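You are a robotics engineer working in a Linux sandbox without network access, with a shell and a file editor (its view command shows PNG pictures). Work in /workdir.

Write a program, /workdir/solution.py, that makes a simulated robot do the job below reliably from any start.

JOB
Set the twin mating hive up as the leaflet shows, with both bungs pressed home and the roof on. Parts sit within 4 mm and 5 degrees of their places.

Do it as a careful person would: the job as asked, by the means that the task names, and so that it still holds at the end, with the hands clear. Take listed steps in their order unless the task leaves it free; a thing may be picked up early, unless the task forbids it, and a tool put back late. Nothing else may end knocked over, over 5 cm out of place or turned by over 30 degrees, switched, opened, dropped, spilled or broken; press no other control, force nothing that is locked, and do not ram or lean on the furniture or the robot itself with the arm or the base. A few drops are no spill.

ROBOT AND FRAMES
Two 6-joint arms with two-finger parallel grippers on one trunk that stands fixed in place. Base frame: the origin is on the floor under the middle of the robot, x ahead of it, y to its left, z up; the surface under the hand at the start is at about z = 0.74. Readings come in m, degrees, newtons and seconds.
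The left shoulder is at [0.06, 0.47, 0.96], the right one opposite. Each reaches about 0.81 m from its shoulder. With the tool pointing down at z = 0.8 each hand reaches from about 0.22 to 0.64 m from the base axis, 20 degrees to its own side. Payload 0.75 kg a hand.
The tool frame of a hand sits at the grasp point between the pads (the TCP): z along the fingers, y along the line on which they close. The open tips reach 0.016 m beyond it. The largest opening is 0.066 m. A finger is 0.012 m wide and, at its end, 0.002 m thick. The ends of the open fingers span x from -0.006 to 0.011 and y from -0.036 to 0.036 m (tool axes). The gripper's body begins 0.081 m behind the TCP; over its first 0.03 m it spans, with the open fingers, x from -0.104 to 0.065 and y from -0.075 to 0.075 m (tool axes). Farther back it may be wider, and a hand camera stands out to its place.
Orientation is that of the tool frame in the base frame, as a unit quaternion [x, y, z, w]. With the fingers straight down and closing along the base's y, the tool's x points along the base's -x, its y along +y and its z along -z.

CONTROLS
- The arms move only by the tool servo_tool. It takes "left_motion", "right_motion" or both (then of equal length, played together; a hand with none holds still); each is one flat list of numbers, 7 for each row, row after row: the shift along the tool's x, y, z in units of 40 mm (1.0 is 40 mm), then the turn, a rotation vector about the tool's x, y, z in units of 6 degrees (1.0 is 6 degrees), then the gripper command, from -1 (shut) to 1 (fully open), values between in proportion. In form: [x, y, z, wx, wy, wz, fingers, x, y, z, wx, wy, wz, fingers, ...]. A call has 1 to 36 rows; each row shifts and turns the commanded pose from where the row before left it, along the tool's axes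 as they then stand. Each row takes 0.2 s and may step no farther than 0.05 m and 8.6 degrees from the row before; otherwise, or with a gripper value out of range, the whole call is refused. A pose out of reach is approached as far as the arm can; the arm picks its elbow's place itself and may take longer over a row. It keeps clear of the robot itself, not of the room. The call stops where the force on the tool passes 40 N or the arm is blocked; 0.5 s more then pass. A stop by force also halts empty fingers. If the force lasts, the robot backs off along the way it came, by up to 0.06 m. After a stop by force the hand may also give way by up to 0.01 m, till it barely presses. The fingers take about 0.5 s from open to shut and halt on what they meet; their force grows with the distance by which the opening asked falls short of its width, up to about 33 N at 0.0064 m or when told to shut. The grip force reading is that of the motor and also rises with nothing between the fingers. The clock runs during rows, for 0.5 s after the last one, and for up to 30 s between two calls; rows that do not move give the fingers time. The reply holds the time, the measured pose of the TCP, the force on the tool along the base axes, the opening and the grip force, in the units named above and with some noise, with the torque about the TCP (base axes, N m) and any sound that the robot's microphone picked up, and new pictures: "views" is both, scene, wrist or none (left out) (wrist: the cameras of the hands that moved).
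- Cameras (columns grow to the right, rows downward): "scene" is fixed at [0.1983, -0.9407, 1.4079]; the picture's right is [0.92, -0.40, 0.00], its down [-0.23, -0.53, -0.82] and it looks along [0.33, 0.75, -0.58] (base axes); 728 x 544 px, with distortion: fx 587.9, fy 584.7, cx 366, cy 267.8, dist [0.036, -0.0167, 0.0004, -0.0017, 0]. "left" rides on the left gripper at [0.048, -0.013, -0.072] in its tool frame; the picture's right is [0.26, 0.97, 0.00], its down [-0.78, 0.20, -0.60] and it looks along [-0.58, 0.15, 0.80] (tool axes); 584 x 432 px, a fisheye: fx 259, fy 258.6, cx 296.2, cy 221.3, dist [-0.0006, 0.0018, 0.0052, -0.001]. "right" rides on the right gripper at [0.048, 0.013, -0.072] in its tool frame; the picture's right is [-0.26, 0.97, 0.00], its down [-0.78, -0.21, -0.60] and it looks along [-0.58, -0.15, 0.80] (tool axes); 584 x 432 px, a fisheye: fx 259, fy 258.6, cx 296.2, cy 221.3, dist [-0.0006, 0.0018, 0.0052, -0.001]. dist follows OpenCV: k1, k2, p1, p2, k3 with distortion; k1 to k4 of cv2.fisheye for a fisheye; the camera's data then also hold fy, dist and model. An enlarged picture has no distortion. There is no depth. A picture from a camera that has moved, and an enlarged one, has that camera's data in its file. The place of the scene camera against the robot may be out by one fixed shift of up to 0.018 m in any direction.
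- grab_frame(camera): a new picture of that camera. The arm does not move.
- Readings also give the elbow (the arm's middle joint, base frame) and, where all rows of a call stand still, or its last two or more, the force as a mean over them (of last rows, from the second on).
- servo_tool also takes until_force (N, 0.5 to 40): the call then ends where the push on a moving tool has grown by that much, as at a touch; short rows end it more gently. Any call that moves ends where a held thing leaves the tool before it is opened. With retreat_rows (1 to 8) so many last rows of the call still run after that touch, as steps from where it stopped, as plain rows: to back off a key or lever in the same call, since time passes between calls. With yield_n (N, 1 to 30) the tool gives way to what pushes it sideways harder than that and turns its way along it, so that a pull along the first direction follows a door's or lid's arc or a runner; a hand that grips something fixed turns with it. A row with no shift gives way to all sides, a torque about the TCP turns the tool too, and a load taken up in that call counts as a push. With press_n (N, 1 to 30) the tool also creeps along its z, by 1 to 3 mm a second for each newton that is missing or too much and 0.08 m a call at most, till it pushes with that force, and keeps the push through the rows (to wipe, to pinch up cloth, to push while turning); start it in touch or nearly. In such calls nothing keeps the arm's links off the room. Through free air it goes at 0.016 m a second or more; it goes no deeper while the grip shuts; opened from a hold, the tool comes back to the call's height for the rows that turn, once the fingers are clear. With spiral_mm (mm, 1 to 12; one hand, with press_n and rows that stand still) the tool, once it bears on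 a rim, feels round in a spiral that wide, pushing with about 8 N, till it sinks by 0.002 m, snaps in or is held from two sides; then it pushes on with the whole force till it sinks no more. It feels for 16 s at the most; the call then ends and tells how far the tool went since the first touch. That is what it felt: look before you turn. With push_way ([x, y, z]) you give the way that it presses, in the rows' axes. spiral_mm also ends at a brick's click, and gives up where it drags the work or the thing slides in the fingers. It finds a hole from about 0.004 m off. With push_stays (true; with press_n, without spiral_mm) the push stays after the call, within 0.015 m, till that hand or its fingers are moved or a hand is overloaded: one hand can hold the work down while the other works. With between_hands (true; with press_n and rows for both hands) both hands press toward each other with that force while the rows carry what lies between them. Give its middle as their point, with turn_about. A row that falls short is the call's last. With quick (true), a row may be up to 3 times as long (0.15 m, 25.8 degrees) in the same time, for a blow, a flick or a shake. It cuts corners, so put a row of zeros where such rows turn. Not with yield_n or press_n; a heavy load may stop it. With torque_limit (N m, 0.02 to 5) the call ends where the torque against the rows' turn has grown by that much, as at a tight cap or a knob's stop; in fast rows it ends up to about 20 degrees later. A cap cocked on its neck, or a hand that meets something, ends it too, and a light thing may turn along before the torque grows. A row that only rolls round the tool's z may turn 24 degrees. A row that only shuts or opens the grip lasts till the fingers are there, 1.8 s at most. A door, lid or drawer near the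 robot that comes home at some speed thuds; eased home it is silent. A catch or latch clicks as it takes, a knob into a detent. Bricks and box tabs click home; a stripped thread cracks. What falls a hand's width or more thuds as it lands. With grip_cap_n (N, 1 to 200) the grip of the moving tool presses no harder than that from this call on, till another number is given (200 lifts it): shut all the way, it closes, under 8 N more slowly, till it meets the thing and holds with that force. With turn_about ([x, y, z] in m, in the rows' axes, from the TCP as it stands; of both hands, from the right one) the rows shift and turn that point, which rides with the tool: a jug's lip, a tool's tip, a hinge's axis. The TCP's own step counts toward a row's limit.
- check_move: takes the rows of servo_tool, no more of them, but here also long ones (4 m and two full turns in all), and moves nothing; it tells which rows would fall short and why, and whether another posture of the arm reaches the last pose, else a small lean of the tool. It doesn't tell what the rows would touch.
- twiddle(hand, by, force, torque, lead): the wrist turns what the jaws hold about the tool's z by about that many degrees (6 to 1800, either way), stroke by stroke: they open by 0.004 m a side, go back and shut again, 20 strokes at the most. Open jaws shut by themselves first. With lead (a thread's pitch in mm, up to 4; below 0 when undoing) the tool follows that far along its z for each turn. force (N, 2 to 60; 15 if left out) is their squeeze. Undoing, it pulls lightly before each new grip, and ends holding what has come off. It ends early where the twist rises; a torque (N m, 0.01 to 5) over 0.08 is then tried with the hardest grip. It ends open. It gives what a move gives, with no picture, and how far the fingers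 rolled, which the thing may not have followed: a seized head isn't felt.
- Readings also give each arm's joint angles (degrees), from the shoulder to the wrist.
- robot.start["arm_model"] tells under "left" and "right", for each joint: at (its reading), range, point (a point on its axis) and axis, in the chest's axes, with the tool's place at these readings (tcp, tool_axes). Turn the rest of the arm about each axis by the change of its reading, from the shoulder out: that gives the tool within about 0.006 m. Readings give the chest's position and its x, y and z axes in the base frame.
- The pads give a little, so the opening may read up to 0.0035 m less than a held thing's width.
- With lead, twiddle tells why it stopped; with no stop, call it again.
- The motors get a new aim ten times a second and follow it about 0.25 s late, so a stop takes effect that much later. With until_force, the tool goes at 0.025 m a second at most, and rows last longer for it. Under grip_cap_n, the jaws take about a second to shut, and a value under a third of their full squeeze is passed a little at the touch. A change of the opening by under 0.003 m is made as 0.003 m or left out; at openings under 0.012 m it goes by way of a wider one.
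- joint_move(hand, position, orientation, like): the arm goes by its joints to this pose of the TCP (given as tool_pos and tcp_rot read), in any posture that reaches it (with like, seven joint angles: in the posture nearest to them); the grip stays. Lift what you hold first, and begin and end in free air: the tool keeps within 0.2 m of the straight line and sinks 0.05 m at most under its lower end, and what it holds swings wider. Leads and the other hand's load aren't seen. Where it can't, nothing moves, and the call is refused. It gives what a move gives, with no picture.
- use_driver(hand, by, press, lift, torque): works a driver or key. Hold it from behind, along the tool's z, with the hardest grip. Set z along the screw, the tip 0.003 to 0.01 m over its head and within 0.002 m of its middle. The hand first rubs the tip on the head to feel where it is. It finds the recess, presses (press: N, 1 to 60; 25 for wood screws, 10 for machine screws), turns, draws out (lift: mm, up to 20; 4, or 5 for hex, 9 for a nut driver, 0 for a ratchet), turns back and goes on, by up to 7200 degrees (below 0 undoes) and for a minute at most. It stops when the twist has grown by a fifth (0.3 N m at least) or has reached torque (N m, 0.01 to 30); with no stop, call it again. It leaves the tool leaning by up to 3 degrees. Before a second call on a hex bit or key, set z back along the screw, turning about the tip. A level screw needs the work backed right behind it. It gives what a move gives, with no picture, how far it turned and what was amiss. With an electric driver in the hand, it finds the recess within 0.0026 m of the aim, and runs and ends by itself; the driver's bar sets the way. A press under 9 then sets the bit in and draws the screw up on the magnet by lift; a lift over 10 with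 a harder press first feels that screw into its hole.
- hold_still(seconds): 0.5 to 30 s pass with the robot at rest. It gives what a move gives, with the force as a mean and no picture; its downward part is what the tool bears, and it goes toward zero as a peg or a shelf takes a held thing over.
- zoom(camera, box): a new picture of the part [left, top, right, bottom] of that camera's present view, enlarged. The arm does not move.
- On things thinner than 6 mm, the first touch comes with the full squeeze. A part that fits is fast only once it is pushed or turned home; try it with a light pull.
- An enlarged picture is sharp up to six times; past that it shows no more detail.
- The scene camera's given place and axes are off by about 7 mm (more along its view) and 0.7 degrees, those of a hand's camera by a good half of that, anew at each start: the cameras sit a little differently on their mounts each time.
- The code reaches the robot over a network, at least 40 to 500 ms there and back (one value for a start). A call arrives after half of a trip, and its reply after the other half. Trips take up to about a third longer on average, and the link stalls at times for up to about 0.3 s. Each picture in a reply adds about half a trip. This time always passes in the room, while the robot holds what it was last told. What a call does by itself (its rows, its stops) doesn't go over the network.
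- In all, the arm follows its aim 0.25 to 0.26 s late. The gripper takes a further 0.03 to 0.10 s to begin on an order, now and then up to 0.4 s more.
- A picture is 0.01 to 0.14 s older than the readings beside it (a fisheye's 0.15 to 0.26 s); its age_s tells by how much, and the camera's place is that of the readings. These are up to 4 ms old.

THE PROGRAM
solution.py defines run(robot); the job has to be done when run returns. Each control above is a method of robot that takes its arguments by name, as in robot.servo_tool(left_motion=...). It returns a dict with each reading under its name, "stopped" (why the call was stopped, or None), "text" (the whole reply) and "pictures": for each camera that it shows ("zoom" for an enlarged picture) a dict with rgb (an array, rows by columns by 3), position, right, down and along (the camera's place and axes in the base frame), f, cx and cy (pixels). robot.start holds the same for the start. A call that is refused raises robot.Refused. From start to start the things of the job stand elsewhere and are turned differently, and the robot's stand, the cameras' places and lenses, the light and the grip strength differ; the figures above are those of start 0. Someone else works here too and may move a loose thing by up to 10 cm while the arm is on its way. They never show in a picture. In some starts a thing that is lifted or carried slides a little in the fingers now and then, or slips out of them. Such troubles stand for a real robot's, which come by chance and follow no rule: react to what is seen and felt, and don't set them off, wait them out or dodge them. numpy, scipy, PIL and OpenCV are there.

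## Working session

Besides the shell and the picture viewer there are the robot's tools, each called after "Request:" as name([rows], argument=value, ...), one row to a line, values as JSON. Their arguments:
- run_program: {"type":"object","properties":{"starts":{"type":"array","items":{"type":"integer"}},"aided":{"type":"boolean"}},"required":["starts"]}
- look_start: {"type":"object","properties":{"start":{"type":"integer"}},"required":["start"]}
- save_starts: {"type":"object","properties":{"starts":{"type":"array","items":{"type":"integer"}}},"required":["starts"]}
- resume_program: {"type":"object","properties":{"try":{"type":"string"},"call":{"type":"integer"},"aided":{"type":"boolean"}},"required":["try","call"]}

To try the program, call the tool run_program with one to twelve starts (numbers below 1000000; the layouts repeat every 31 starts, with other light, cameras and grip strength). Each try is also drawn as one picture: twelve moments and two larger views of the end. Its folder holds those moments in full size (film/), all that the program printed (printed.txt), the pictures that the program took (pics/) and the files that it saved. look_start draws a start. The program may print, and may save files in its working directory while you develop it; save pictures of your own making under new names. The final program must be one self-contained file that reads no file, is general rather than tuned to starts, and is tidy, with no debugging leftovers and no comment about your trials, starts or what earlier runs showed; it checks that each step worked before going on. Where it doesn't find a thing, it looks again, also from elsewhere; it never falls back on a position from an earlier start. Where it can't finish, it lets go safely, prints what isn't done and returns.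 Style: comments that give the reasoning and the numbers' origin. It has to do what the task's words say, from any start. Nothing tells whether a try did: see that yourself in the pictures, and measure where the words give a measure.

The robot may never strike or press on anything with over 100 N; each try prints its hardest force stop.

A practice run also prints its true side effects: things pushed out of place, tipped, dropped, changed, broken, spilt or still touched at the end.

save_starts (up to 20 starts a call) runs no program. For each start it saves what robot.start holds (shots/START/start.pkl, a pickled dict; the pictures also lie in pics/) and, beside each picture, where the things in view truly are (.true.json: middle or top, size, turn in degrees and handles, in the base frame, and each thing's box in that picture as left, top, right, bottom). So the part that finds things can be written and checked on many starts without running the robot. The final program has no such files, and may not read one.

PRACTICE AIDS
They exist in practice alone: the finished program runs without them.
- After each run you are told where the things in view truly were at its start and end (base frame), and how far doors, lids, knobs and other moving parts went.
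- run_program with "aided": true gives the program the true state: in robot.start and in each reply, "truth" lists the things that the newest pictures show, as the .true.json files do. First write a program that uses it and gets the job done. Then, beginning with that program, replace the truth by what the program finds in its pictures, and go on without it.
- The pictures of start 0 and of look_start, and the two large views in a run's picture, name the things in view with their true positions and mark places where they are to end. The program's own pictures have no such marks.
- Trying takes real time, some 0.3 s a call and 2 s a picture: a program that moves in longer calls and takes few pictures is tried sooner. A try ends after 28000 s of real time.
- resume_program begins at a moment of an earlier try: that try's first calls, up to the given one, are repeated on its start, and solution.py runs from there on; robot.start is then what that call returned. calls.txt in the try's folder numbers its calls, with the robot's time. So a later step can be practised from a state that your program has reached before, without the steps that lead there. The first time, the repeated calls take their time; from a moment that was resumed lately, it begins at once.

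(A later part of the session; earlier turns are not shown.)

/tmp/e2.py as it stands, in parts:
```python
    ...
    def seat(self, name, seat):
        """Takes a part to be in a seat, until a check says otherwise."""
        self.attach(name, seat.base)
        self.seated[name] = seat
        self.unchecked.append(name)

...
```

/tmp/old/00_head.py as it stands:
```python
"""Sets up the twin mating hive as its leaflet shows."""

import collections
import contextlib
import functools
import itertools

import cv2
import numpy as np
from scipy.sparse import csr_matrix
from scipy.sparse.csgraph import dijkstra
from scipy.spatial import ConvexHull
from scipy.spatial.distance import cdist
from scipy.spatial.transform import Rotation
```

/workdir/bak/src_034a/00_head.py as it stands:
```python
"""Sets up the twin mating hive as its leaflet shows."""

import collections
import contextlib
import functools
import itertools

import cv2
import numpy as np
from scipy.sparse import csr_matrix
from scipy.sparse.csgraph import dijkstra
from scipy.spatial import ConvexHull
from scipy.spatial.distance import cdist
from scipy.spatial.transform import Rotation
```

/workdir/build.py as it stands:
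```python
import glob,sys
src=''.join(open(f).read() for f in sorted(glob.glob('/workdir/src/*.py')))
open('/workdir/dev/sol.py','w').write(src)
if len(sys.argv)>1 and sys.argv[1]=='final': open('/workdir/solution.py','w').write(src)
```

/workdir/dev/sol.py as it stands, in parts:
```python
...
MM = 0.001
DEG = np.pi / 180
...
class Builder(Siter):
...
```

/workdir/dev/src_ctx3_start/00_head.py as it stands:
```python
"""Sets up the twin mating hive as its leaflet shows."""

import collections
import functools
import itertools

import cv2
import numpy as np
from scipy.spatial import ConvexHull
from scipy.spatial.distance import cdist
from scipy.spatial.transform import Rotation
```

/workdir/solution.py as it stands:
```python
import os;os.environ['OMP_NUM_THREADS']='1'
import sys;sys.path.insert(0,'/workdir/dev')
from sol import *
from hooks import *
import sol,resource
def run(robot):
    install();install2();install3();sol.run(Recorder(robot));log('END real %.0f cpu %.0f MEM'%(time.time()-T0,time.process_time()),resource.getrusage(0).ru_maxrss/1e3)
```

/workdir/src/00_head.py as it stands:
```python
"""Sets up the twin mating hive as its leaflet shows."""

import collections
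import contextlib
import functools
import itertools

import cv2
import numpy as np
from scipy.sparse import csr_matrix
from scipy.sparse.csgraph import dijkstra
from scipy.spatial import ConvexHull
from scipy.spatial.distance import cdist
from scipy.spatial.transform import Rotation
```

```bash
cd /workdir && cat src/64_looking.py src/75_seeking.py
```

```text
# ---------------------------------------------------------------------------------------------
# Looking: keeping track of the known things, and finding the missing ones.
# ---------------------------------------------------------------------------------------------

# Large things come first, so that they explain their pixels and hide what lies behind them.
INVENTORY = ("roof", "hive", "full rack", "cover 1", "cover 2", "leaflet", "flask", "feeder 1", "feeder 2",
             "standing divider", "slide stand", "slide 1", "slide 2", "bung 1", "bung 2")
ROUGH = ("leaflet", "flask")                    # mere obstacles, with shapes true to some millimetres only
FIXTURES = ROUGH + ("rack", "divider stand", "slide stand")
# The share of edge points that show: over 0.45 where a thing is, under 0.35 at most chance likenesses.
CERTAIN, SURE, DOUBTFUL = 0.72, 0.42, 0.25
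LEVEL_PLAY, FREE_PLAY = spread([4, 4, 0], [0, 0, 3]), spread(3, 3)
SEATED_PLAY = spread([1.2, 1.2, 0.7], [0.5, 0.5, 0.8])
SURE_FRONT = 60         # the landing board's whole length, seen twice

Seat = collections.namedtuple("Seat", "base local")
# Where the parts that come on a stand have their places on it; a slide leans there, by its tab's weight.
STANDS = {"divider": [Seat("divider stand", placed(0, 0, 8, 0))],
          "frame": [Seat("rack", placed(*place, 0)) for _, place in GROUPS["full rack"][1:]],
          "slide": [Seat("slide stand", turned @ placed(x, 0, 8, -90) @ pose(turn(0, 3 * DEG)))
                    for x in (-28.8, 31.7) for turned in (np.eye(4), HALF_TURN)]}


class Looker(World):
    def __init__(self, robot):
        super().__init__(robot)
        # For each thing not in sight: its last pose, and how high over the bench it may lie tumbled.
        self.missing = {name: (None, 0.02 * (kind_of(name) == "slide")) for name in INVENTORY}
        self.seated, self.unchecked, self.front_odds = {}, [], 0
        # Things that only one view has shown so far, and the poses of those that a second view did not bear out.
        self.unconfirmed, self.phantoms = {}, []

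    def seat_pose(self, seat):
        return self.pose(seat.base) @ seat.local

    def all_seated(self, kind):
        return sum(kind_of(name) == kind for name in self.seated) == len(SEATS[kind])

    def free_seats(self, kind):
        seats = [Seat("hive", M) for M in SEATS.get(kind, ())]
        if kind == "bung":
            # A bung follows its cover's hole: its 6 mm stem goes into a board whose top is at 10 mm.
            seats = [Seat(name, shift(z=4 * MM)) for name in self.seated if kind_of(name) == "cover"]
        taken = [self.seat_pose(seat)[:3, 3] for name, seat in self.seated.items() if kind_of(name) == kind]
        return [seat for seat in seats
                if all(np.linalg.norm(self.seat_pose(seat)[:3, 3] - place) > 0.01 for place in taken)]

    def put(self, name, M, cov, play):
        """play: how the thing may have moved between two looks."""
        self.add(name, None, M, cov, self.shapes[kind_of(name)])
        self.nodes[name].play = play
        self.things.append(name)
        self.missing.pop(name, None)

    def forget(self, name):
        self.things.remove(name)
        self.nodes[name].shape = None

    def lose(self, name, mistaken=False):
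        """A thing is not where it was believed to be: it was moved, or it fell, maybe onto something."""
        tops = [self.corners(other)[:, 2].max() - TABLE_Z for other in self.things
                if other not in (name, *ROUGH) and self.apart(name, other) < 0.02]
        self.missing[name] = self.pose(name), max([0.02, *tops]) * (name not in ("hive", *FIXTURES))
        if mistaken or name in self.unconfirmed:
            self.phantoms.append((kind_of(name), self.pose(name)))
        if name in self.unconfirmed:
            self.missing[name] = self.unconfirmed.pop(name)[0]
        self.unseat(name)
        self.forget(name)

    def assume_seated(self, name, seat):
        """Takes a part to be in a seat, until a check says otherwise."""
        self.attach(name, seat.base)
        self.seated[name] = seat
        self.unchecked.append(name)

    def unseat(self, name):
        self.seated.pop(name, None)
        self.unchecked = [other for other in self.unchecked if other != name]

    def in_hive(self, name):
        return name != "hive" and "hive" in self.things and self.apart(name, "hive") < -0.01

    def level(self, name):
        """A thing that stands upright on the bench, or in its stand, has that one's height and hardly a tilt."""
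        (M, H), stands = self.relative(name, None), STANDS.get(kind_of(name))
        height = TABLE_Z + (stands[0].local[2, 3] if stands else 0)
        if M[2, 2] > 0.98 and M[2, 3] < height + 0.012 and not self.in_hive(name):
            flat = standing(M[0, 3], M[1, 3], height, yaw_of(M))
            self.update(H[2:5], difference(M, flat)[2:5], spread(0.3, 2 if stands else 0.1)[2:5, 2:5])
            self.nodes[name].play = LEVEL_PLAY

    def enter(self, name, match):
        """Takes a thing that was found into the belief."""
        M, tumbled = match.found, self.missing[name][1]
        if kind_of(name) in SEATS:
            self.unconfirmed[name] = self.missing[name], match.view
        if tumbled:
            self.put(name, M, spread(50, 20), FREE_PLAY)
        else:
            upright = standing(M[0, 3], M[1, 3], TABLE_Z, yaw_of(M))
            self.put(name, upright, spread([50, 50, 0.3], [0.1, 0.1, 20]), LEVEL_PLAY)
        self.absorb(name, match, spread(8, 1.5) * (name in ROUGH))
        if tumbled:
            self.level(name)
        for number, (kind, place) in enumerate(GROUPS.get(name, ())):
            part = f"frame {number}" if kind == "frame" else kind
            self.put(part, np.eye(4), spread([1.5, 1, 0.3], [0.5, 0.3, 0.7]) * bool(number), LEVEL_PLAY)
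            self.nodes[part].parent, self.nodes[part].local = name, pose(p=np.array(place) * MM)
            self.attach(part, None)
        if name in GROUPS:
            self.forget(name)
        if kind_of(name) in RESTS:
            self.bench_seen |= ground_gap(footprint(BENCH_GRID[:, :, None]), self.footprint(name)) < 0.01
        if name == "hive":
            self.front_odds = 0
            self.weigh_front(match.picture)
        elif "hive" in self.things:
            for (base, local), turned in itertools.product(self.free_seats(kind_of(name)), likenesses(kind_of(name))):
                distance, angle = gap(self.pose(base) @ local @ turned, M)
                if distance < 6 * MM and angle < 10 * DEG and name not in self.seated:
                    self.assume_seated(name, Seat(base, local @ turned))

    def discover(self, camera):
        """Looks for the missing things in a camera's whole view."""
        whole = Search(self, self.shoot(camera))
        self.see_fingers(whole.picture)
        whole.map_bench()
        for name in list(self.missing):
            self.pick_out(whole, name)

    def pick_out(self, whole, name):
        """Tests the best guesses for a thing, each in an enlarged picture."""
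        kind, shape, (last, tumbled), tried = kind_of(name), self.shapes[kind_of(name)], self.missing[name], []
        seats = STANDS.get(kind, []) + ([] if last is None else self.free_seats(kind))
        places = [self.seat_pose(seat) for seat in seats if seat.base in self.things]
        hints = [] if last is None else [last]

        def odds(match):
            """A thing is likeliest near its last place, and with the same side up."""
            return match.merit + sum(match.found[2, :3] @ M[2, :3] / 4 - gap(match.found, M)[0] / 0.2 for M in hints)

        for guess in sorted(whole.find(kind, tumbled, hints, places), key=odds, reverse=True):
            middle = apply(guess.found, shape.centre)
            if (guess.support < DOUBTFUL or guess.filled < 0.4 or len(tried) == 3
                    or any(np.linalg.norm(middle - other) < shape.radius / 2 for other in tried)):
                continue
            tried.append(middle)
            close = self.shoot(whole.picture.camera, apply(guess.found, shape.corners), 0.02)
            for match in sorted(Search(self, close).find(kind, tumbled, [guess.found, *hints], places), key=odds)[-1:]:
                enough = DOUBTFUL if name in ROUGH else SURE if match.credible else CERTAIN
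                if match.support > enough and (match.filled > 0.55 or match.support > CERTAIN and match.filled > 0.3):
                    self.enter(name, match)
                    return

    def see_fingers(self, picture):
        """The fingers' outlines tell how the camera sits on its hand."""
        for name in (f"{picture.camera} finger 0", f"{picture.camera} finger 2"):
            if name in self.nodes:
                match = self.match(picture, name)
                if match.count >= 30 and match.support > 0.6:
                    self.absorb(name, match, spread(0.2, 0.3))

    def track(self, picture, name):
        """True if the thing shows near its believed pose, False if it is gone, None if the picture cannot tell."""
        play = self.nodes[name].play
        match = expected = self.match(picture, name)
        if match.count < 25:
            return None
        # The worse the match, the farther afield a better one is sought; a few points would fit in many places.
        moved = 0
        # The hive's long edges match even after it was pushed along them.
        for enough, scale, fewest in ((0.85, 1, 0), (CERTAIN if name == "hive" else 0.55, 12, 80)):
            if match.support < enough:
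                other = self.match(picture, name, scale * play)
                if other.count > np.clip(0.7 * match.count, fewest, 150) and other.score > match.score + 0.25:
                    match, moved = other, scale
        if match.support < CERTAIN:
            # In deep shade a thing loses its colour, so only the bench's own colour tells that it is gone.
            labels = match.face_labels(self.bench[picture.camera])
            bare = np.mean(labels == BENCH) > 0.5
            if bare or match.support < SURE or name != "hive" and np.isin(labels, COLOURS[kind_of(name)]).mean() < 0.4:
                return False if (bare or expected.support < DOUBTFUL) and expected.count > 60 else None
        self.loosen(name, 4 * moved * play)
        self.absorb(name, match)
        # A chance likeness to an upright thing does not outlast a change of the viewpoint by a fifth of its distance.
        if (name in self.unconfirmed and match.support > CERTAIN and match.count > 60 and self.pose(name)[2, 2] > 0.98
                and gap(match.view, self.unconfirmed[name][1])[0] > 0.2 * np.linalg.norm(match.seen[:3, 3])):
            del self.unconfirmed[name]
        return True

    def weigh_front(self, picture):
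        """The landing board tells the hive's front from its back: it shows green where the bench would show."""
        node, view = self.nodes["hive"], self.pose(f"{picture.camera} camera")
        for side in (-1, 1):
            board = np.linspace((-125, side * 87, 4), (125, side * 87, 4), 30) * MM
            spots = apply(inverse(view) @ self.pose("hive"), board)
            pixels = picture.project(spots)
            shown = picture.inside(pixels) & (trace(self.bodies(), view, picture.rays(pixels))[0] > spots[:, 2] - 0.015)
            labels = paint_labels(picture.colours(pixels[None]), self.bench[picture.camera])[0, shown]
            self.front_odds -= side * (np.sum(labels == GREEN) - np.sum(labels == BENCH))
        if self.front_odds < 0:
            H = np.zeros((6, len(self.cov)))
            H[:, node.index] = adjoint(HALF_TURN)
            self.front_odds, node.local = -self.front_odds, node.local @ HALF_TURN
            self.carry("hive", H)

    def look(self, camera, names, points=None):
        """One picture of some points, or of the whole view; tells for each thing what track does."""
        picture = self.shoot(camera, points)
        self.see_fingers(picture)
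        seen = {name: self.track(picture, name) for name in names}
        if seen.get("hive") and self.front_odds < SURE_FRONT:
            self.weigh_front(picture)
        return seen


# ---------------------------------------------------------------------------------------------
# Looking about with the hands' cameras.
# ---------------------------------------------------------------------------------------------

class Seeker(Mover):
    def view_from(self, hand, target, distance, preferred):
        """A free hand pose whose camera looks at a point from near a direction, or None."""
        count, rng = 1500, self.rng
        R = (turn(2, rng.uniform(-np.pi, np.pi, count)) @ turn(0, np.pi + rng.uniform(0.1, 1.0, count))
             @ turn(2, rng.uniform(-np.pi, np.pi, count)))
        cameras = pose(R, target - distance * R[:, :, 2])
        tools = cameras @ inverse(self.nodes[f"{hand} camera"].local)
        angles = solve(tools, hand)
        cost = strain(angles) + 0.3 * abs(angles[:, [3, 5]]).sum(1) - 4 * R[:, :, 2] @ unit(preferred)
        best = np.argsort(cost)[:60]
        room = clearance(tools[best], *self.surroundings(hand))
        # Things not yet found are no taller than this, the flask and the leaflet apart.
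        best = best[(room > 0.02) & np.isfinite(cost[best]) & (tools[best, 2, 3] > TABLE_Z + 0.16)]
        return tools[best[0]] if len(best) else None

    def review(self, names):
        """Looks at things through the scene camera, enlarged if in doubt; those that are gone become missing."""
        for name, seen in self.look("scene", names).items():
            if seen is False and self.look("scene", [name], self.corners(name))[name] is False:
                self.lose(name)

    def unseated(self):
        return [name for name in self.around(*ROUGH) if name not in self.seated]

    def look_from(self, hand, tool):
        self.rest(OTHER_HAND[hand])
        self.travel(hand, tool)
        if self.arms[hand].fingers < 1:
            self.set_opening(hand, FULL_OPENING)
        self.look(hand, self.unseated())
        if self.missing:
            self.discover(hand)

    def survey(self):
        """The first look round.  Seeing the same things through all three cameras also ties these together."""
        for hand in HANDS:
            self.rest(hand)
        self.discover("scene")
        for hand, (x, y) in itertools.product(HANDS, ((0.45, 0.35), (0.5, 0.08))):
            tool = self.view_from(hand, np.array([x, -y * SIDE[hand], 0.76]), 0.36, [0.6, 0.2 * SIDE[hand], -1])
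            if tool is not None:
                with contextlib.suppress(Trouble):
                    self.look_from(hand, tool)

    def in_view(self, view, spots, bodies, widest):
        seen = apply(inverse(view), spots)
        shown = np.flatnonzero(unit(seen)[:, 2] > np.cos(widest))
        return shown[trace(bodies, view, seen[shown] / seen[shown, 2:])[0] > seen[shown, 2] - 0.01]

    def close_up(self, name):
        """Brings a hand's camera to where it sees most of a thing; returns that hand, if there is one."""
        shape, choices = self.nodes[name].shape, []
        spots, things = apply(self.pose(name), shape.points[::10]), self.solids(self.around())
        for hand, distance in itertools.product(HANDS, shape.radius + np.linspace(0.17, 0.29, 10)):
            tool = self.view_from(hand, self.middle(name), distance, self.rng.normal(size=3) - UP)
            if tool is not None:
                view = tool @ self.nodes[f"{hand} camera"].local
                shown = self.in_view(view, spots, things + self.hand_bodies(tool, FULL_OPENING)[:2], 0.55)
                choices.append((len(shown) * self.rng.uniform(0.8, 1) / np.sqrt(distance), hand, tool))
        if not choices:
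            return None
        _, hand, tool = max(choices, key=lambda choice: choice[0])
        self.rest(OTHER_HAND[hand])
        self.travel(hand, tool)
        self.set_opening(hand, FULL_OPENING)
        return hand

    def confirm(self, name):
        """Looks closely at a thing that only one view has shown.  In doubt it is sought afresh: both must agree."""
        hand = self.close_up(name)
        if hand:
            self.look(hand, self.unseated())
        entry = self.unconfirmed.pop(name, None)
        if hand and entry:
            (last, tumbled), first = entry[0], self.pose(name)
            self.lose(name)
            self.missing[name] = first, tumbled
            self.discover(hand)
            if name in self.things and self.alike(kind_of(name), first, self.pose(name)):
                del self.unconfirmed[name]
            else:
                self.phantoms.append((kind_of(name), first))
                if name in self.missing:
                    self.missing[name] = last, tumbled

    def seek(self, wanted, views=8):
        """Looks for things through the scene camera, then from wherever a hand sees most of what is left."""
        for hand in HANDS:
            self.rest(hand)
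        self.review([name for name in self.around(*ROUGH) if name in FIXTURES])
        self.discover("scene")
        low, high = self.bench_span(SURE_BENCH)
        spots = BENCH_GRID[::2, ::2].reshape(-1, 3)
        spots = spots[((spots[:, :2] > low) & (spots[:, :2] < high)).all(1) & (spots[:, 0] < 0.8)]
        odds, things = np.ones(len(spots)), self.solids(self.around())
        # Each spot is lifted onto whatever stands there, as seen from far above.
        above = pose(turn(0, np.pi), (0.5, 0, TABLE_Z + 5))
        seen = apply(inverse(above), spots)
        spots[:, 2] = above[2, 3] + 0.01 - trace(things, above, seen / seen[:, 2:])[0]
        for last, _ in self.missing.values():
            if last is not None:
                odds += 60 * np.exp(-0.5 * (np.linalg.norm(spots[:, :2] - last[:2, 3], axis=1) / 0.08) ** 2)
        odds[self.in_view(self.pose("scene camera"), spots, self.bodies(), 0.55)] *= 0.2
        for _ in range(views):
            if not any(name in self.missing for name in wanted):
                return
            choices = []
            for target, hand in itertools.product(self.rng.choice(spots, 10, p=odds / odds.sum()), HANDS):
                arm = self.arms[hand]
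                tool = None if arm.load else self.view_from(hand, target, 0.3, self.rng.normal(size=3) - 2 * UP)
                if tool is not None:
                    view = tool @ self.nodes[f"{hand} camera"].local
                    shown = self.in_view(view, spots, things + self.hand_bodies(tool, arm.opening)[:2], 0.55)
                    choices.append((hand, tool, shown[np.linalg.norm(spots[shown] - view[:3, 3], axis=1) < 0.42]))
            if choices:
                hand, tool, shown = max(choices, key=lambda choice: odds[choice[2]].sum())
                odds[shown] *= 0.15
                self.look_from(hand, tool)
        # Nothing else was found, so a pose that was rejected may have been right after all.
        if any(name in self.missing for name in wanted):
            self.phantoms = []
```

```bash
cd /workdir && cat src/88_siting.py
```

```text
# ---------------------------------------------------------------------------------------------
# Siting the hive.  Where it stands, the arms may not reach all its seats, above all when its front
# faces away.  It is too heavy for one hand to lift, so it is drawn over the bench by a wall.
# ---------------------------------------------------------------------------------------------

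SITE_STEP, SITE_TURN = 0.015, 7.5 * DEG
BERTH = 0.012           # the moving hive keeps this far from other things
MOVING, CLEARING = 40, 10       # the costs of moving the hive at all, and of each thing put aside for that


class Siter(Fitter):
    def fixed(self):
        return [name for name in self.around("hive") if name not in (*self.loose(), *self.seated)]

    def taking_costs(self, hand, name, names):
        grips = self.grips[kind_of(name)]
        tools = self.pose(name) @ grips.tools
        return grips.costs + self.rate(hand, tools, grips.widths + 0.01, self.lift_for(name), names)

    def entry_costs(self, kind):
        """For each hand and hold: about what it costs to get a part of a kind into it."""
        grips, name = self.grips[kind], next(name for name in self.unseated() if kind_of(name) == kind)
        costs = {hand: self.taking_costs(hand, name, []) for hand in HANDS}
        if kind in RESTS:
            costs = {hand: np.minimum(cost, REGRASP + grips.costs) for hand, cost in costs.items()}
        for _ in range(2):
            costs = {hand: np.minimum(costs[hand], (grips.passing_costs + costs[OTHER_HAND[hand]]).min(1) + grips.costs)
                     for hand in HANDS}
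        return costs

    def building_costs(self, sites):
        """About what it costs to fill all seats, for each of a stack of the hive's poses."""
        total, floor = np.zeros(len(sites)), lying(self.shapes["hive"], np.eye(3))
        parts = [(self.shapes["hive"], floor)]
        for kind, seats in SEATS.items():
            parts += [(self.shapes[kind], floor @ seat) for seat in seats]
            if self.all_seated(kind):
                continue
            grips, entry = self.grips[kind], self.entry_costs(kind)
            usable = grips.fit & grips.off_bench(lying(self.shapes[kind], np.eye(3)))
            probes = self.hand_probes(grips.widths[usable].max() + SETTING_ROOM)
            for index, seat in enumerate(seats, len(parts) - len(seats)):
                tools = (seat @ likenesses(kind)[:2 - (kind == "bung"), None] @ grips.tools[usable]).reshape(-1, 4, 4)
                free = clearance(floor @ shift(z=DROP[kind]) @ tools, probes, parts[:index] + parts[index + 1:]) > -MM
                if kind == "bung":
                    # Upright fingers reach 0.56 m from the shoulder; to press on a bung they had better not lean much.
                    total += (np.maximum(from_shoulders((sites @ seat)[:, :3, 3]) - 0.56, 0) / 0.045) ** 2
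                best = np.full(len(sites), np.inf)
                for hand in HANDS:
                    entries = np.resize(entry[hand][usable], len(tools))
                    holds = np.flatnonzero(free & np.isfinite(entries))
                    holds = holds[::1 + len(holds) // 90]
                    open_sites = np.flatnonzero(np.isfinite(total))
                    poses = sites[open_sites, None] @ tools[holds]
                    # An arm near the end of its reach is coarse, and the hive may yet shift a little.
                    cost = strain(solve(poses, hand))
                    near = np.isfinite(cost)
                    cost[near] = np.maximum(cost[near], strain(solve(shift(z=HOVER[kind]) @ poses[near], hand)))
                    cost = np.where(cost < 2.1, 2 * cost + entries[holds], np.inf)
                    if kind == "slide":
                        near = np.isfinite(cost)
                        room = clearance(poses[near], grips.probes[::3], self.solids(self.fixed()))
                        cost[near] += np.where(room > 0.01, 0, np.inf)
                    best[open_sites] = np.minimum(best[open_sites], cost.min(1, initial=np.inf))
                total += best
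        return total

    def access_gaps(self, name, prints):
        """The room that footprints of the hive leave for a hand that takes a thing or, failing that, touches it."""
        grips = self.grips[kind_of(name)]
        holds = np.vstack([grips.tools[self.taking_costs(hand, name, self.fixed()) < 8] for hand in HANDS])
        tools = self.pose(name) @ holds
        if not len(tools):
            tools = pose(p=self.middle(name) + 0.01 * UP) @ leaning(self.rng, 5000) @ pose(p=-FINGERTIP)
            tools = np.vstack([tools[self.rate(hand, tools, 0, 0.02, self.fixed()) < 8] for hand in HANDS])
        hands = apply(tools[::1 + len(tools) // 20], grips.probes[:, :3])
        gaps = [ground_gap(prints, footprint(points[points[:, 2] < TABLE_Z + (RIM + 20) * MM])) for points in hands]
        return np.max(gaps, axis=0) if gaps else np.ones(len(prints))

    def plan_site(self):
        """The hive's poses on its way to the best site; for each loose thing in that way, how soon it is."""
        M, hull = self.pose("hive"), self.shapes["hive"].hull
        steps = np.stack(np.meshgrid(np.arange(-16, 7), np.arange(-16, 17), np.arange(48), indexing="ij"), -1)
        cells = np.arange(steps.size // 3).reshape(steps.shape[:3])
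        start, steps = cells[16, 16, 0], steps.reshape(-1, 3)
        sites = standing(*(M[:2, 3] + SITE_STEP * steps[:, :2]).T, TABLE_Z, yaw_of(M) + SITE_TURN * steps[:, 2])
        prints = (footprint(hull @ np.swapaxes(sites[:48, :3, :3], 1, 2))[steps[:, 2]]
                  + sites[:, :3, 3].astype(np.float32) @ COMPASS.T)

        def too_near(gaps):
            return gaps < min(BERTH, gaps[start] - MM)

        gaps = [self.bench_gap(prints)] + [ground_gap(prints, self.footprint(name)) for name in self.fixed()]
        barred = np.any([too_near(gap) for gap in gaps], axis=0) | (abs(steps[:, :2] - [-5, 0]) >= [11, 16]).any(1)
        tight = sum((np.maximum(2.5 * BERTH - gap, 0) / BERTH) ** 2 for gap in gaps) / 3
        loose = self.loose()
        covers = np.array([too_near(ground_gap(prints, self.footprint(name))) for name in loose])
        takeable = np.isfinite([self.plan_taking(name, None, self.loose(name)).cost for name in loose])
        prices = np.where(takeable, CLEARING, 15 * CLEARING)
        sources, targets, weights = [], [], []
        for move in itertools.product((-1, 0, 1), repeat=3):
            a, b = cells.ravel(), np.roll(cells, move, (0, 1, 2)).ravel()
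            a, b = a[~barred[a] & ~barred[b]], b[~barred[a] & ~barred[b]]
            sources.append(a)
            targets.append(b)
            weights.append(0.3 * np.linalg.norm(move) + tight[b] + prices @ (covers[:, b] & ~covers[:, a]))
        sources, targets, weights = map(np.concatenate, (sources, targets, weights))
        graph = csr_matrix((weights, (sources, targets)), (cells.size, cells.size))
        distances, previous = dijkstra(graph, indices=start, return_predecessors=True)

        ends = np.flatnonzero(np.isfinite(distances) & (steps % 2 == 0).all(1))
        shuts_in = np.array([self.access_gaps(name, prints[ends]) < 0.005 for name in loose]) & ~covers[:, ends]
        costs = distances[ends] + MOVING * (ends != start) + self.building_costs(sites[ends]) + prices @ shuts_in
        if not np.isfinite(costs.min()):
            raise Trouble("there is no site at which the hive can be built")
        path = [ends[np.argmin(costs)]]
        while path[0] != start:
            path.insert(0, previous[path[0]])
        blockers = {name: np.argmax(covered) if covered.any() else len(path) for name, covered, shut
                    in zip(loose, covers[:, path], shuts_in[:, np.argmin(costs)]) if covered.any() or shut}
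        return sites[path], blockers

    def move_hive(self):
        """Does the next thing to get the hive to a good site; False if it is there."""
        path, blockers = self.plan_site()
        if len(path) == 1:
            return False
        self.keep_clear = list(footprint(apply(path, self.shapes["hive"].hull)) + BERTH)
        plans = [plan for plan in map(self.plan_clearing, blockers) if np.isfinite(plan.cost)]
        if plans:
            self.pick_up(min(plans, key=lambda plan: plan.cost))
        else:
            self.drag(path[:min(blockers.values(), default=len(path))])
        return True

    def drag(self, path):
        """Draws the hive along a path, as far as one hold will do."""
        grips, plans = self.grips["hive"], []
        for hand in HANDS:
            holds, angles = np.arange(len(grips.tools)), solve(path[0] @ grips.tools, hand)
            # Fingers that lean along the wall have a longer hold on it, to turn it by.
            worst = grips.costs + 2 * abs(grips.tools[:, 2, 2] + 0.75)
            for count, M in enumerate(path):
                with self.imagining({"hive": M}):
                    cost = self.rate(hand, M @ grips.tools[holds], 0.03, 0, self.around("hive"))
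                now = solve(M @ grips.tools[holds], hand)
                good = (cost < 6) & (abs(now - angles).max(1) < 35 * DEG)
                holds, angles, worst = holds[good], now[good], worst[good] + cost[good] / len(path)
                if not len(holds):
                    break
                plans.append((worst.min() - 1.5 * count, count, hand, holds[np.argmin(worst)]))
        _, count, hand, grip = min(plans, default=(0, 0, None, None))
        if not count:
            raise Trouble("no hand can move the hive")
        self.rest(OTHER_HAND[hand])
        self.reach_for(hand, "hive", grips.tools[grip], grips.widths[grip])
        self.grip(hand, "hive", grip)
        self.haul(hand, path[1:count + 1])
        self.glide(hand, self.pose(hand), afresh=True)
        self.let_go(hand)
        self.inspect(hand, "hive")

    def haul(self, hand, path):
        """The hive trails the hand by some degrees, so the hand's camera corrects its lead as it goes."""
        node = self.nodes["hive"]
        for index, M in enumerate(path):
            for _ in range(3):
                # The bench sets the height: the hand gives way to it, at a little under its own 1.3 N per mm.
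                aim = M @ inverse(node.local)
                rise = self.miss(hand, aim)[0][2] + 0.5 * MM * self.arms[hand].force[2]
                self.glide(hand, shift(z=rise) @ aim, SLOW, node.local[:3, 3])
                if index % 2 == 0 or index == len(path) - 1:
                    self.loosen("hive", spread(1.5, 1.5))
                    self.check_load(hand)
                distance, angle = gap(self.pose("hive"), M)
                if distance < BERTH and angle < 6 * DEG:
                    break
            else:
                raise Trouble("the hive does not follow the hand")
```

```bash
cd /workdir && ls runs | sed 's/_start.*//' | uniq -c | tr '\n' ' '; echo; grep -H "TROUBLE.*\(slipped\|turned in\)\|NOTE.*thud" runs/0{2,3}*/log.txt | cut -c1-150
```

```text
      1 002       1 003       1 004       4 005       2 006       1 007       1 008       2 009       6 010       1 011       1 012       4 013       1 014       1 015       2 016       2 017       2 018       1 019       1 020       4 021       6 022       1 023       2 024       4 025       6 026       1 027       1 028       1 029       6 030       6 031       6 032       6 033       6 034 
runs/022_start11/log.txt:  NOTE #479 heard: thud
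runs/025_start13/log.txt:TROUBLE #76 the slide 1 has turned in the fingers
runs/025_start13/log.txt:TROUBLE #107 the slide 1 has turned in the fingers
```

```bash
cd /workdir && grep -H "TROUBLE" runs/0{22,24,25,26,30,31,32,33,34}*/log.txt | sed 's/runs\///; s/\/log.txt:TROUBLE//' | cut -c1-110 | awk '{$2="";print}' | sed 's/_start/:/' | grep -v "^02[24]" | cut -c1-90 | head -90
```

```text
025:12  the slide 2 is not where it was
025:12  the slide 2 is not where it was
025:13  the slide 1 has turned in the fingers
025:13  there is no room to put the slide 1 down
025:13  the slide 1 has turned in the fingers
025:13  the right hand does not come free
025:13  the left hand does not come free
025:16  the right arm stopped: stopped in row 4 (right hand): the force on the tool passed
025:16  the slide 2 is not where it was
025:16  the right hand does not come free
025:16  the bung 1 is not where it was
025:16  the right arm stopped: stopped in row 18 (right hand): the force on the tool passe
025:16  the right hand does not come free
025:2  the slide 2 is not where it was
025:2  the slide 2 is not where it was
025:2  the slide 2 is not where it was
025:2  the right arm stopped: stopped in row 8 (right hand): the force on the tool passed 
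025:2  the slide 2 has moved
025:2  the slide 2 is not where it was
026:12  the frame 3 does not sit right
026:12  the left arm finds no free way
026:12  the left arm finds no free way
026:3  the divider does not sit right
026:3  the left hand does not get round the divider
026:3  the divider is not where it was
026:3  the right hand missed the divider
026:3  the divider is not where it was
026:3  the divider has moved
026:3  the divider has moved
026:3  the right hand missed the divider
026:3  the right hand missed the divider
026:3  the right hand missed the divider
026:3  the right hand missed the divider
026:5  the left arm stopped: stopped in row 7 (left hand): the held thing left the tool; t
026:5  the frame 3 is not where it was
026:5  the frame 3 is not where it was
026:5  the frame 3 is not where it was
026:5  the frame 3 is not where it was
026:5  the frame 3 is not where it was
026:5  the frame 3 is not where it was
026:5  the frame 3 is not where it was
026:5  the frame 3 is not where it was
026:5  the frame 3 is not where it was
026:5  the right hand missed the frame 3
026:5  the frame 3 is not where it was
026:7  the right hand missed the slide 1
026:7  the right hand missed the slide 1
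026:7  the right hand missed the slide 1
026:7  the right hand missed the slide 1
026:7  the right hand missed the slide 1
026:7  the right hand missed the slide 1
026:7  the right hand missed the slide 1
026:7  the right hand missed the slide 1
026:7  the right hand missed the slide 1
026:7  the right hand missed the slide 1
026:7  the right hand missed the slide 1
026:9  the divider is not where it was
026:9  the divider is not where it was
026:9  the frame 2 is not where it was
026:9  the frame 2 is not where it was
026:9  the frame 2 is not where it was
026:9  the left hand missed the frame 3
026:9  the frame 2 is not where it was
026:9  the frame 3 is not where it was
026:9  the frame 1 is not where it was
026:9  the frame 1 is not where it was
026:9  the frame 3 is not where it was
026:9  the left hand missed the frame 3
026:9  the frame 3 is not where it was
030:32  the bung 2 is not where it was
030:32  the cover 2 is not where it was
030:32  the right arm stopped: stopped in row 6 (right hand): the held thing left the tool
030:32  the divider is not where it was
030:32  the divider is not where it was
030:32  the divider is not where it was
030:32  the left arm stopped: stopped in row 5 (left hand): the held thing left the tool; 
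030:32  the frame 3 is not where it was
030:32  the frame 3 is not where it was
030:32  the frame 4 is not where it was
030:34  the roof is not where it was
030:36  the right hand missed the slide 1
030:36  the right hand missed the slide 1
030:39  the left hand missed the divider
030:39  the divider is not where it was
030:39  the left hand missed the divider
030:39  the divider is not where it was
030:39  the left arm stopped: stopped in row 5 (left hand): the force on the tool passed i
030:39  the left arm stopped: stopped in row 6 (left hand): the force on the tool passed i
030:39  the left arm stopped: stopped in row 8 (left hand): the force on the tool passed i
030:39  the cover 1 is not where it was
```

```bash
cd /workdir && for f in $(grep -l "held thing left" runs/0*/log.txt); do r=$(basename $(dirname $f)); grep -n "held thing left" $f | grep STOP | while IFS=: read n rest; do echo "== $r"; sed -n "$((n-4)),$((n+1))p" $f | cut -c1-130 | grep -v track; grep "enter" <(sed -n "$n,$((n+60))p" $f) | head -1; done; done 2>&1 | head -90
```

```text
== 021_start8
    glide #40 miss(0.6 0.5 0.2) 0.5 F(-3 -3 2)
    glide #41 miss(0.1 -0.5 0.3) 0.5 F(-2 -2 2)
 GRIP #42 cover 2 q(43 35 106 50 30 84) F(-2 -3 1) w11.1
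  NOTE #43 stopped in row 7 (right hand): the held thing left the tool; the commanded pose is now the measured one
  STOP #43 stopped in row 7 (right hand): the held thing left the tool; the commanded pose is now the measured one
TROUBLE #43 the right arm stopped: stopped in row 7 (right hand): the held thing left the tool; the commanded pose is now the meas
 enter cover 2 (308.1 -88.9 740.0)(-175.5 0.0 0.0) err(-4 0 -0) yaw-1 tilt0/0
== 021_start8
CHECKPOINT 63 step  real 214 cpu 50
SET left cover 2 (-62 0 110) t=0
  NOTE #64 stopped in row 7 (left hand): the held thing left the tool; the commanded pose is now the measured one
  STOP #64 stopped in row 7 (left hand): the held thing left the tool; the commanded pose is now the measured one
TROUBLE #64 the left arm stopped: stopped in row 7 (left hand): the held thing left the tool; the commanded pose is now the measur
== 022_start11
  watch #429 slide 2 off(-9.4 31.2 96.4)(46.4 2.6 -2.0) sd(0.3 0.5 0.8)(0.6 0.4 0.6)
  NOTE #430 stopped in row 13 (right hand): the held thing left the tool; the commanded pose is now the measured one
  STOP #430 stopped in row 13 (right hand): the held thing left the tool; the commanded pose is now the measured one
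TROUBLE #430 the right arm stopped: stopped in row 13 (right hand): the held thing left the tool; the commanded pose is now the me
 enter slide 2 (330.4 -33.4 774.5)(-112.2 84.1 64.5) err(-31 15 -71) yaw67 tilt87/90
== 022_start12
  watch #753 roof off(0.1 1.4 30.0)(2.2 -0.5 -0.1) sd(1.1 1.0 1.0)(0.3 0.3 0.3)
    glide #754 miss(-2.8 0.2 -1.0) 0.4 F(-7 -1 1)
    glide #755 miss(1.4 -1.3 0.0) 0.8 F(-5 -1 -0)
  NOTE #756 stopped in row 1 (right hand): the held thing left the tool; the commanded pose is now the measured one
  STOP #756 stopped in row 1 (right hand): the held thing left the tool; the commanded pose is now the measured one
TROUBLE #756 the right arm stopped: stopped in row 1 (right hand): the held thing left the tool; the commanded pose is now the mea
 enter roof (315.0 -75.1 739.7)(-91.5 -0.1 -0.0) err(5 -27 -1) yaw-1 tilt0/180
== 022_start13
    glide #562 miss(0.7 -0.0 -2.2) 0.4 F(-4 1 1)
    glide #563 miss(-0.2 -1.4 1.5) 0.5 F(-4 1 1)
 GRIP #564 frame 1 q(-17 15 119 24 20 138) F(-4 1 1) w20.7
  NOTE #565 stopped in row 6 (left hand): the held thing left the tool; the commanded pose is now the measured one
  STOP #565 stopped in row 6 (left hand): the held thing left the tool; the commanded pose is now the measured one
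TROUBLE #565 the left arm stopped: stopped in row 6 (left hand): the held thing left the tool; the commanded pose is now the measu
 enter frame 1 (537.0 382.3 740.1)(179.8 0.1 -0.0) err(11 26 -14) yaw-0 tilt0/0
== 022_start8
    glide #59 miss(0.6 0.0 0.6) 0.5 F(1 1 2)
 GRIP #60 divider q(-16 25 101 -9 83 -14) F(2 0 6) w5.0
  NOTE #61 stopped in row 5 (left hand): the held thing left the tool; the commanded pose is now the measured one
  STOP #61 stopped in row 5 (left hand): the held thing left the tool; the commanded pose is now the measured one
TROUBLE #61 the left arm stopped: stopped in row 5 (left hand): the held thing left the tool; the commanded pose is now the measur
 enter divider (357.9 370.8 740.0)(-0.8 -0.0 0.0) err(1 19 -8) yaw-1 tilt0/0
== 026_start5
    glide #38 miss(-1.1 2.1 -4.4) 0.7 F(2 -2 -4)
CHECKPOINT 39 step  real 213 cpu 51
PUTDOWN left cover 2
  STOP #40 stopped in row 7 (left hand): the held thing left the tool; the commanded pose is now the measured one
TROUBLE #40 the left arm stopped: stopped in row 7 (left hand): the held thing left the tool; the commanded pose is now the measur
 enter cover 2 (405.9 159.2 740.0)(-179.2 -0.0 0.0) err(-7 14 -5) yaw1 tilt0/5
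== 030_start32
    glide #126 miss(0.4 1.2 0.3) 0.2 F(0 1 2)
 GRIP #127 cover 2 q(62 50 70 -3 83 -25) F(1 4 7) w11.2
   nudge right (0 0 25)
  STOP #128 stopped in row 6 (right hand): the held thing left the tool; the commanded pose is now the measured one
TROUBLE #128 the right arm stopped: stopped in row 6 (right hand): the held thing left the tool; the commanded pose is now the mea
 enter cover 2 (336.7 -91.1 740.0)(-4.1 -0.0 -0.0) err(8 -4 -0) yaw-0 tilt0/0
== 030_start32
    glide #280 miss(-1.4 2.3 -2.7) 0.6 F(0 1 -4)
CHECKPOINT 281 step  real 1002 cpu 191
SET left feeder 2 (96 0 29) t=0
  STOP #282 stopped in row 5 (left hand): the held thing left the tool; the commanded pose is now the measured one
TROUBLE #282 the left arm stopped: stopped in row 5 (left hand): the held thing left the tool; the commanded pose is now the measu
 enter feeder 2 (325.9 149.6 749.8)(160.8 0.4 67.0) err(8 -7 -5) yaw1 tilt67/68
== 031_start35
    glide #63 miss(-3.2 1.2 -5.3) 0.8 F(2 -2 -4)
CHECKPOINT 64 step  real 378 cpu 70
PUTDOWN left cover 1
  STOP #65 stopped in row 6 (left hand): the held thing left the tool; the commanded pose is now the measured one
TROUBLE #65 the left arm stopped: stopped in row 6 (left hand): the held thing left the tool; the commanded pose is now the measur
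 enter cover 1 (352.7 29.3 740.0)(0.6 -0.0 -0.0) err(-0 -6 -0) yaw-0 tilt0/0
== 031_start45
    glide #460 miss(-0.1 -0.5 -3.1) 0.6 F(1 -0 -5)
CHECKPOINT 461 step  real 1605 cpu 176
SET left cover 2 (62 0 110) t=0
  STOP #462 stopped in row 5 (left hand): the held thing left the tool; the commanded pose is now the measured one
TROUBLE #462 the left arm stopped: stopped in row 5 (left hand): the held thing left the tool; the commanded pose is now the measu
 enter cover 2 (496.0 648.5 740.0)(85.3 -0.0 -0.0) err(5 -1 -0) yaw0 tilt0/0
== 032_start38
    glide #155 miss(0.5 1.4 -0.3) 0.4 F(5 -1 -2)
 GRIP #156 divider q(-20 35 85 -10 88 -18) F(5 -3 0) w4.8
   nudge left (0 0 40)
  STOP #157 stopped in row 8 (left hand): the held thing left the tool; the commanded pose is now the measured one
TROUBLE #157 the left arm stopped: stopped in row 8 (left hand): the held thing left the tool; the commanded pose is now the measu
 enter divider (407.4 304.0 748.0)(-179.5 -0.1 0.4) err(-3 2 -0) yaw0 tilt0/0
== 032_start38
    glide #563 miss(-0.2 2.3 -1.2) 0.8 F(-0 1 -4)
CHECKPOINT 564 step  real 2098 cpu 195
SET left cover 2 (-62 0 110) t=0
  STOP #565 stopped in row 11 (left hand): the held thing left the tool; the commanded pose is now the measured one
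```

```bash
cd /workdir && python - <<'E'
p='src/00_head.py';s=open(p).read()
s=s.replace('''"""Sets up the twin mating hive as its leaflet shows."""''','''"""Sets up the twin mating hive as its leaflet shows.

The parts go in in the leaflet's order: divider, feeders, frames, queen guard slides, inner covers,
bungs (pressed until they snap) and roof.  Every thing is found by matching a model of its edges to
the pictures; each part is lined up under the hand's camera, lowered by feel and then looked at in
its seat.  If the arms cannot reach all seats, the hive is first drawn to where they can.

Each class adds one layer to the one before it: Belief, World, Looker, Mover, Seeker, Handler,
Fitter, Siter and Builder.  Lengths are in metres and angles in radians unless MM or DEG is named.
"""''')
open(p,'w').write(s)
E
python build.py final && cp -r src bak/src_035 && python -c "
import ast;s=open('solution.py').read();ast.parse(s);print(len(s.splitlines()),max(map(len,s.splitlines())))" && grep -n -i "open(\|start [0-9]\|trial\|pickle\|import os" solution.py
```

```text
2943 120
1248:            trial = rate(pose(R, place))
1249:            poses[trial > rating], rating = pose(R, place)[trial > rating], np.maximum(trial, rating)
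```

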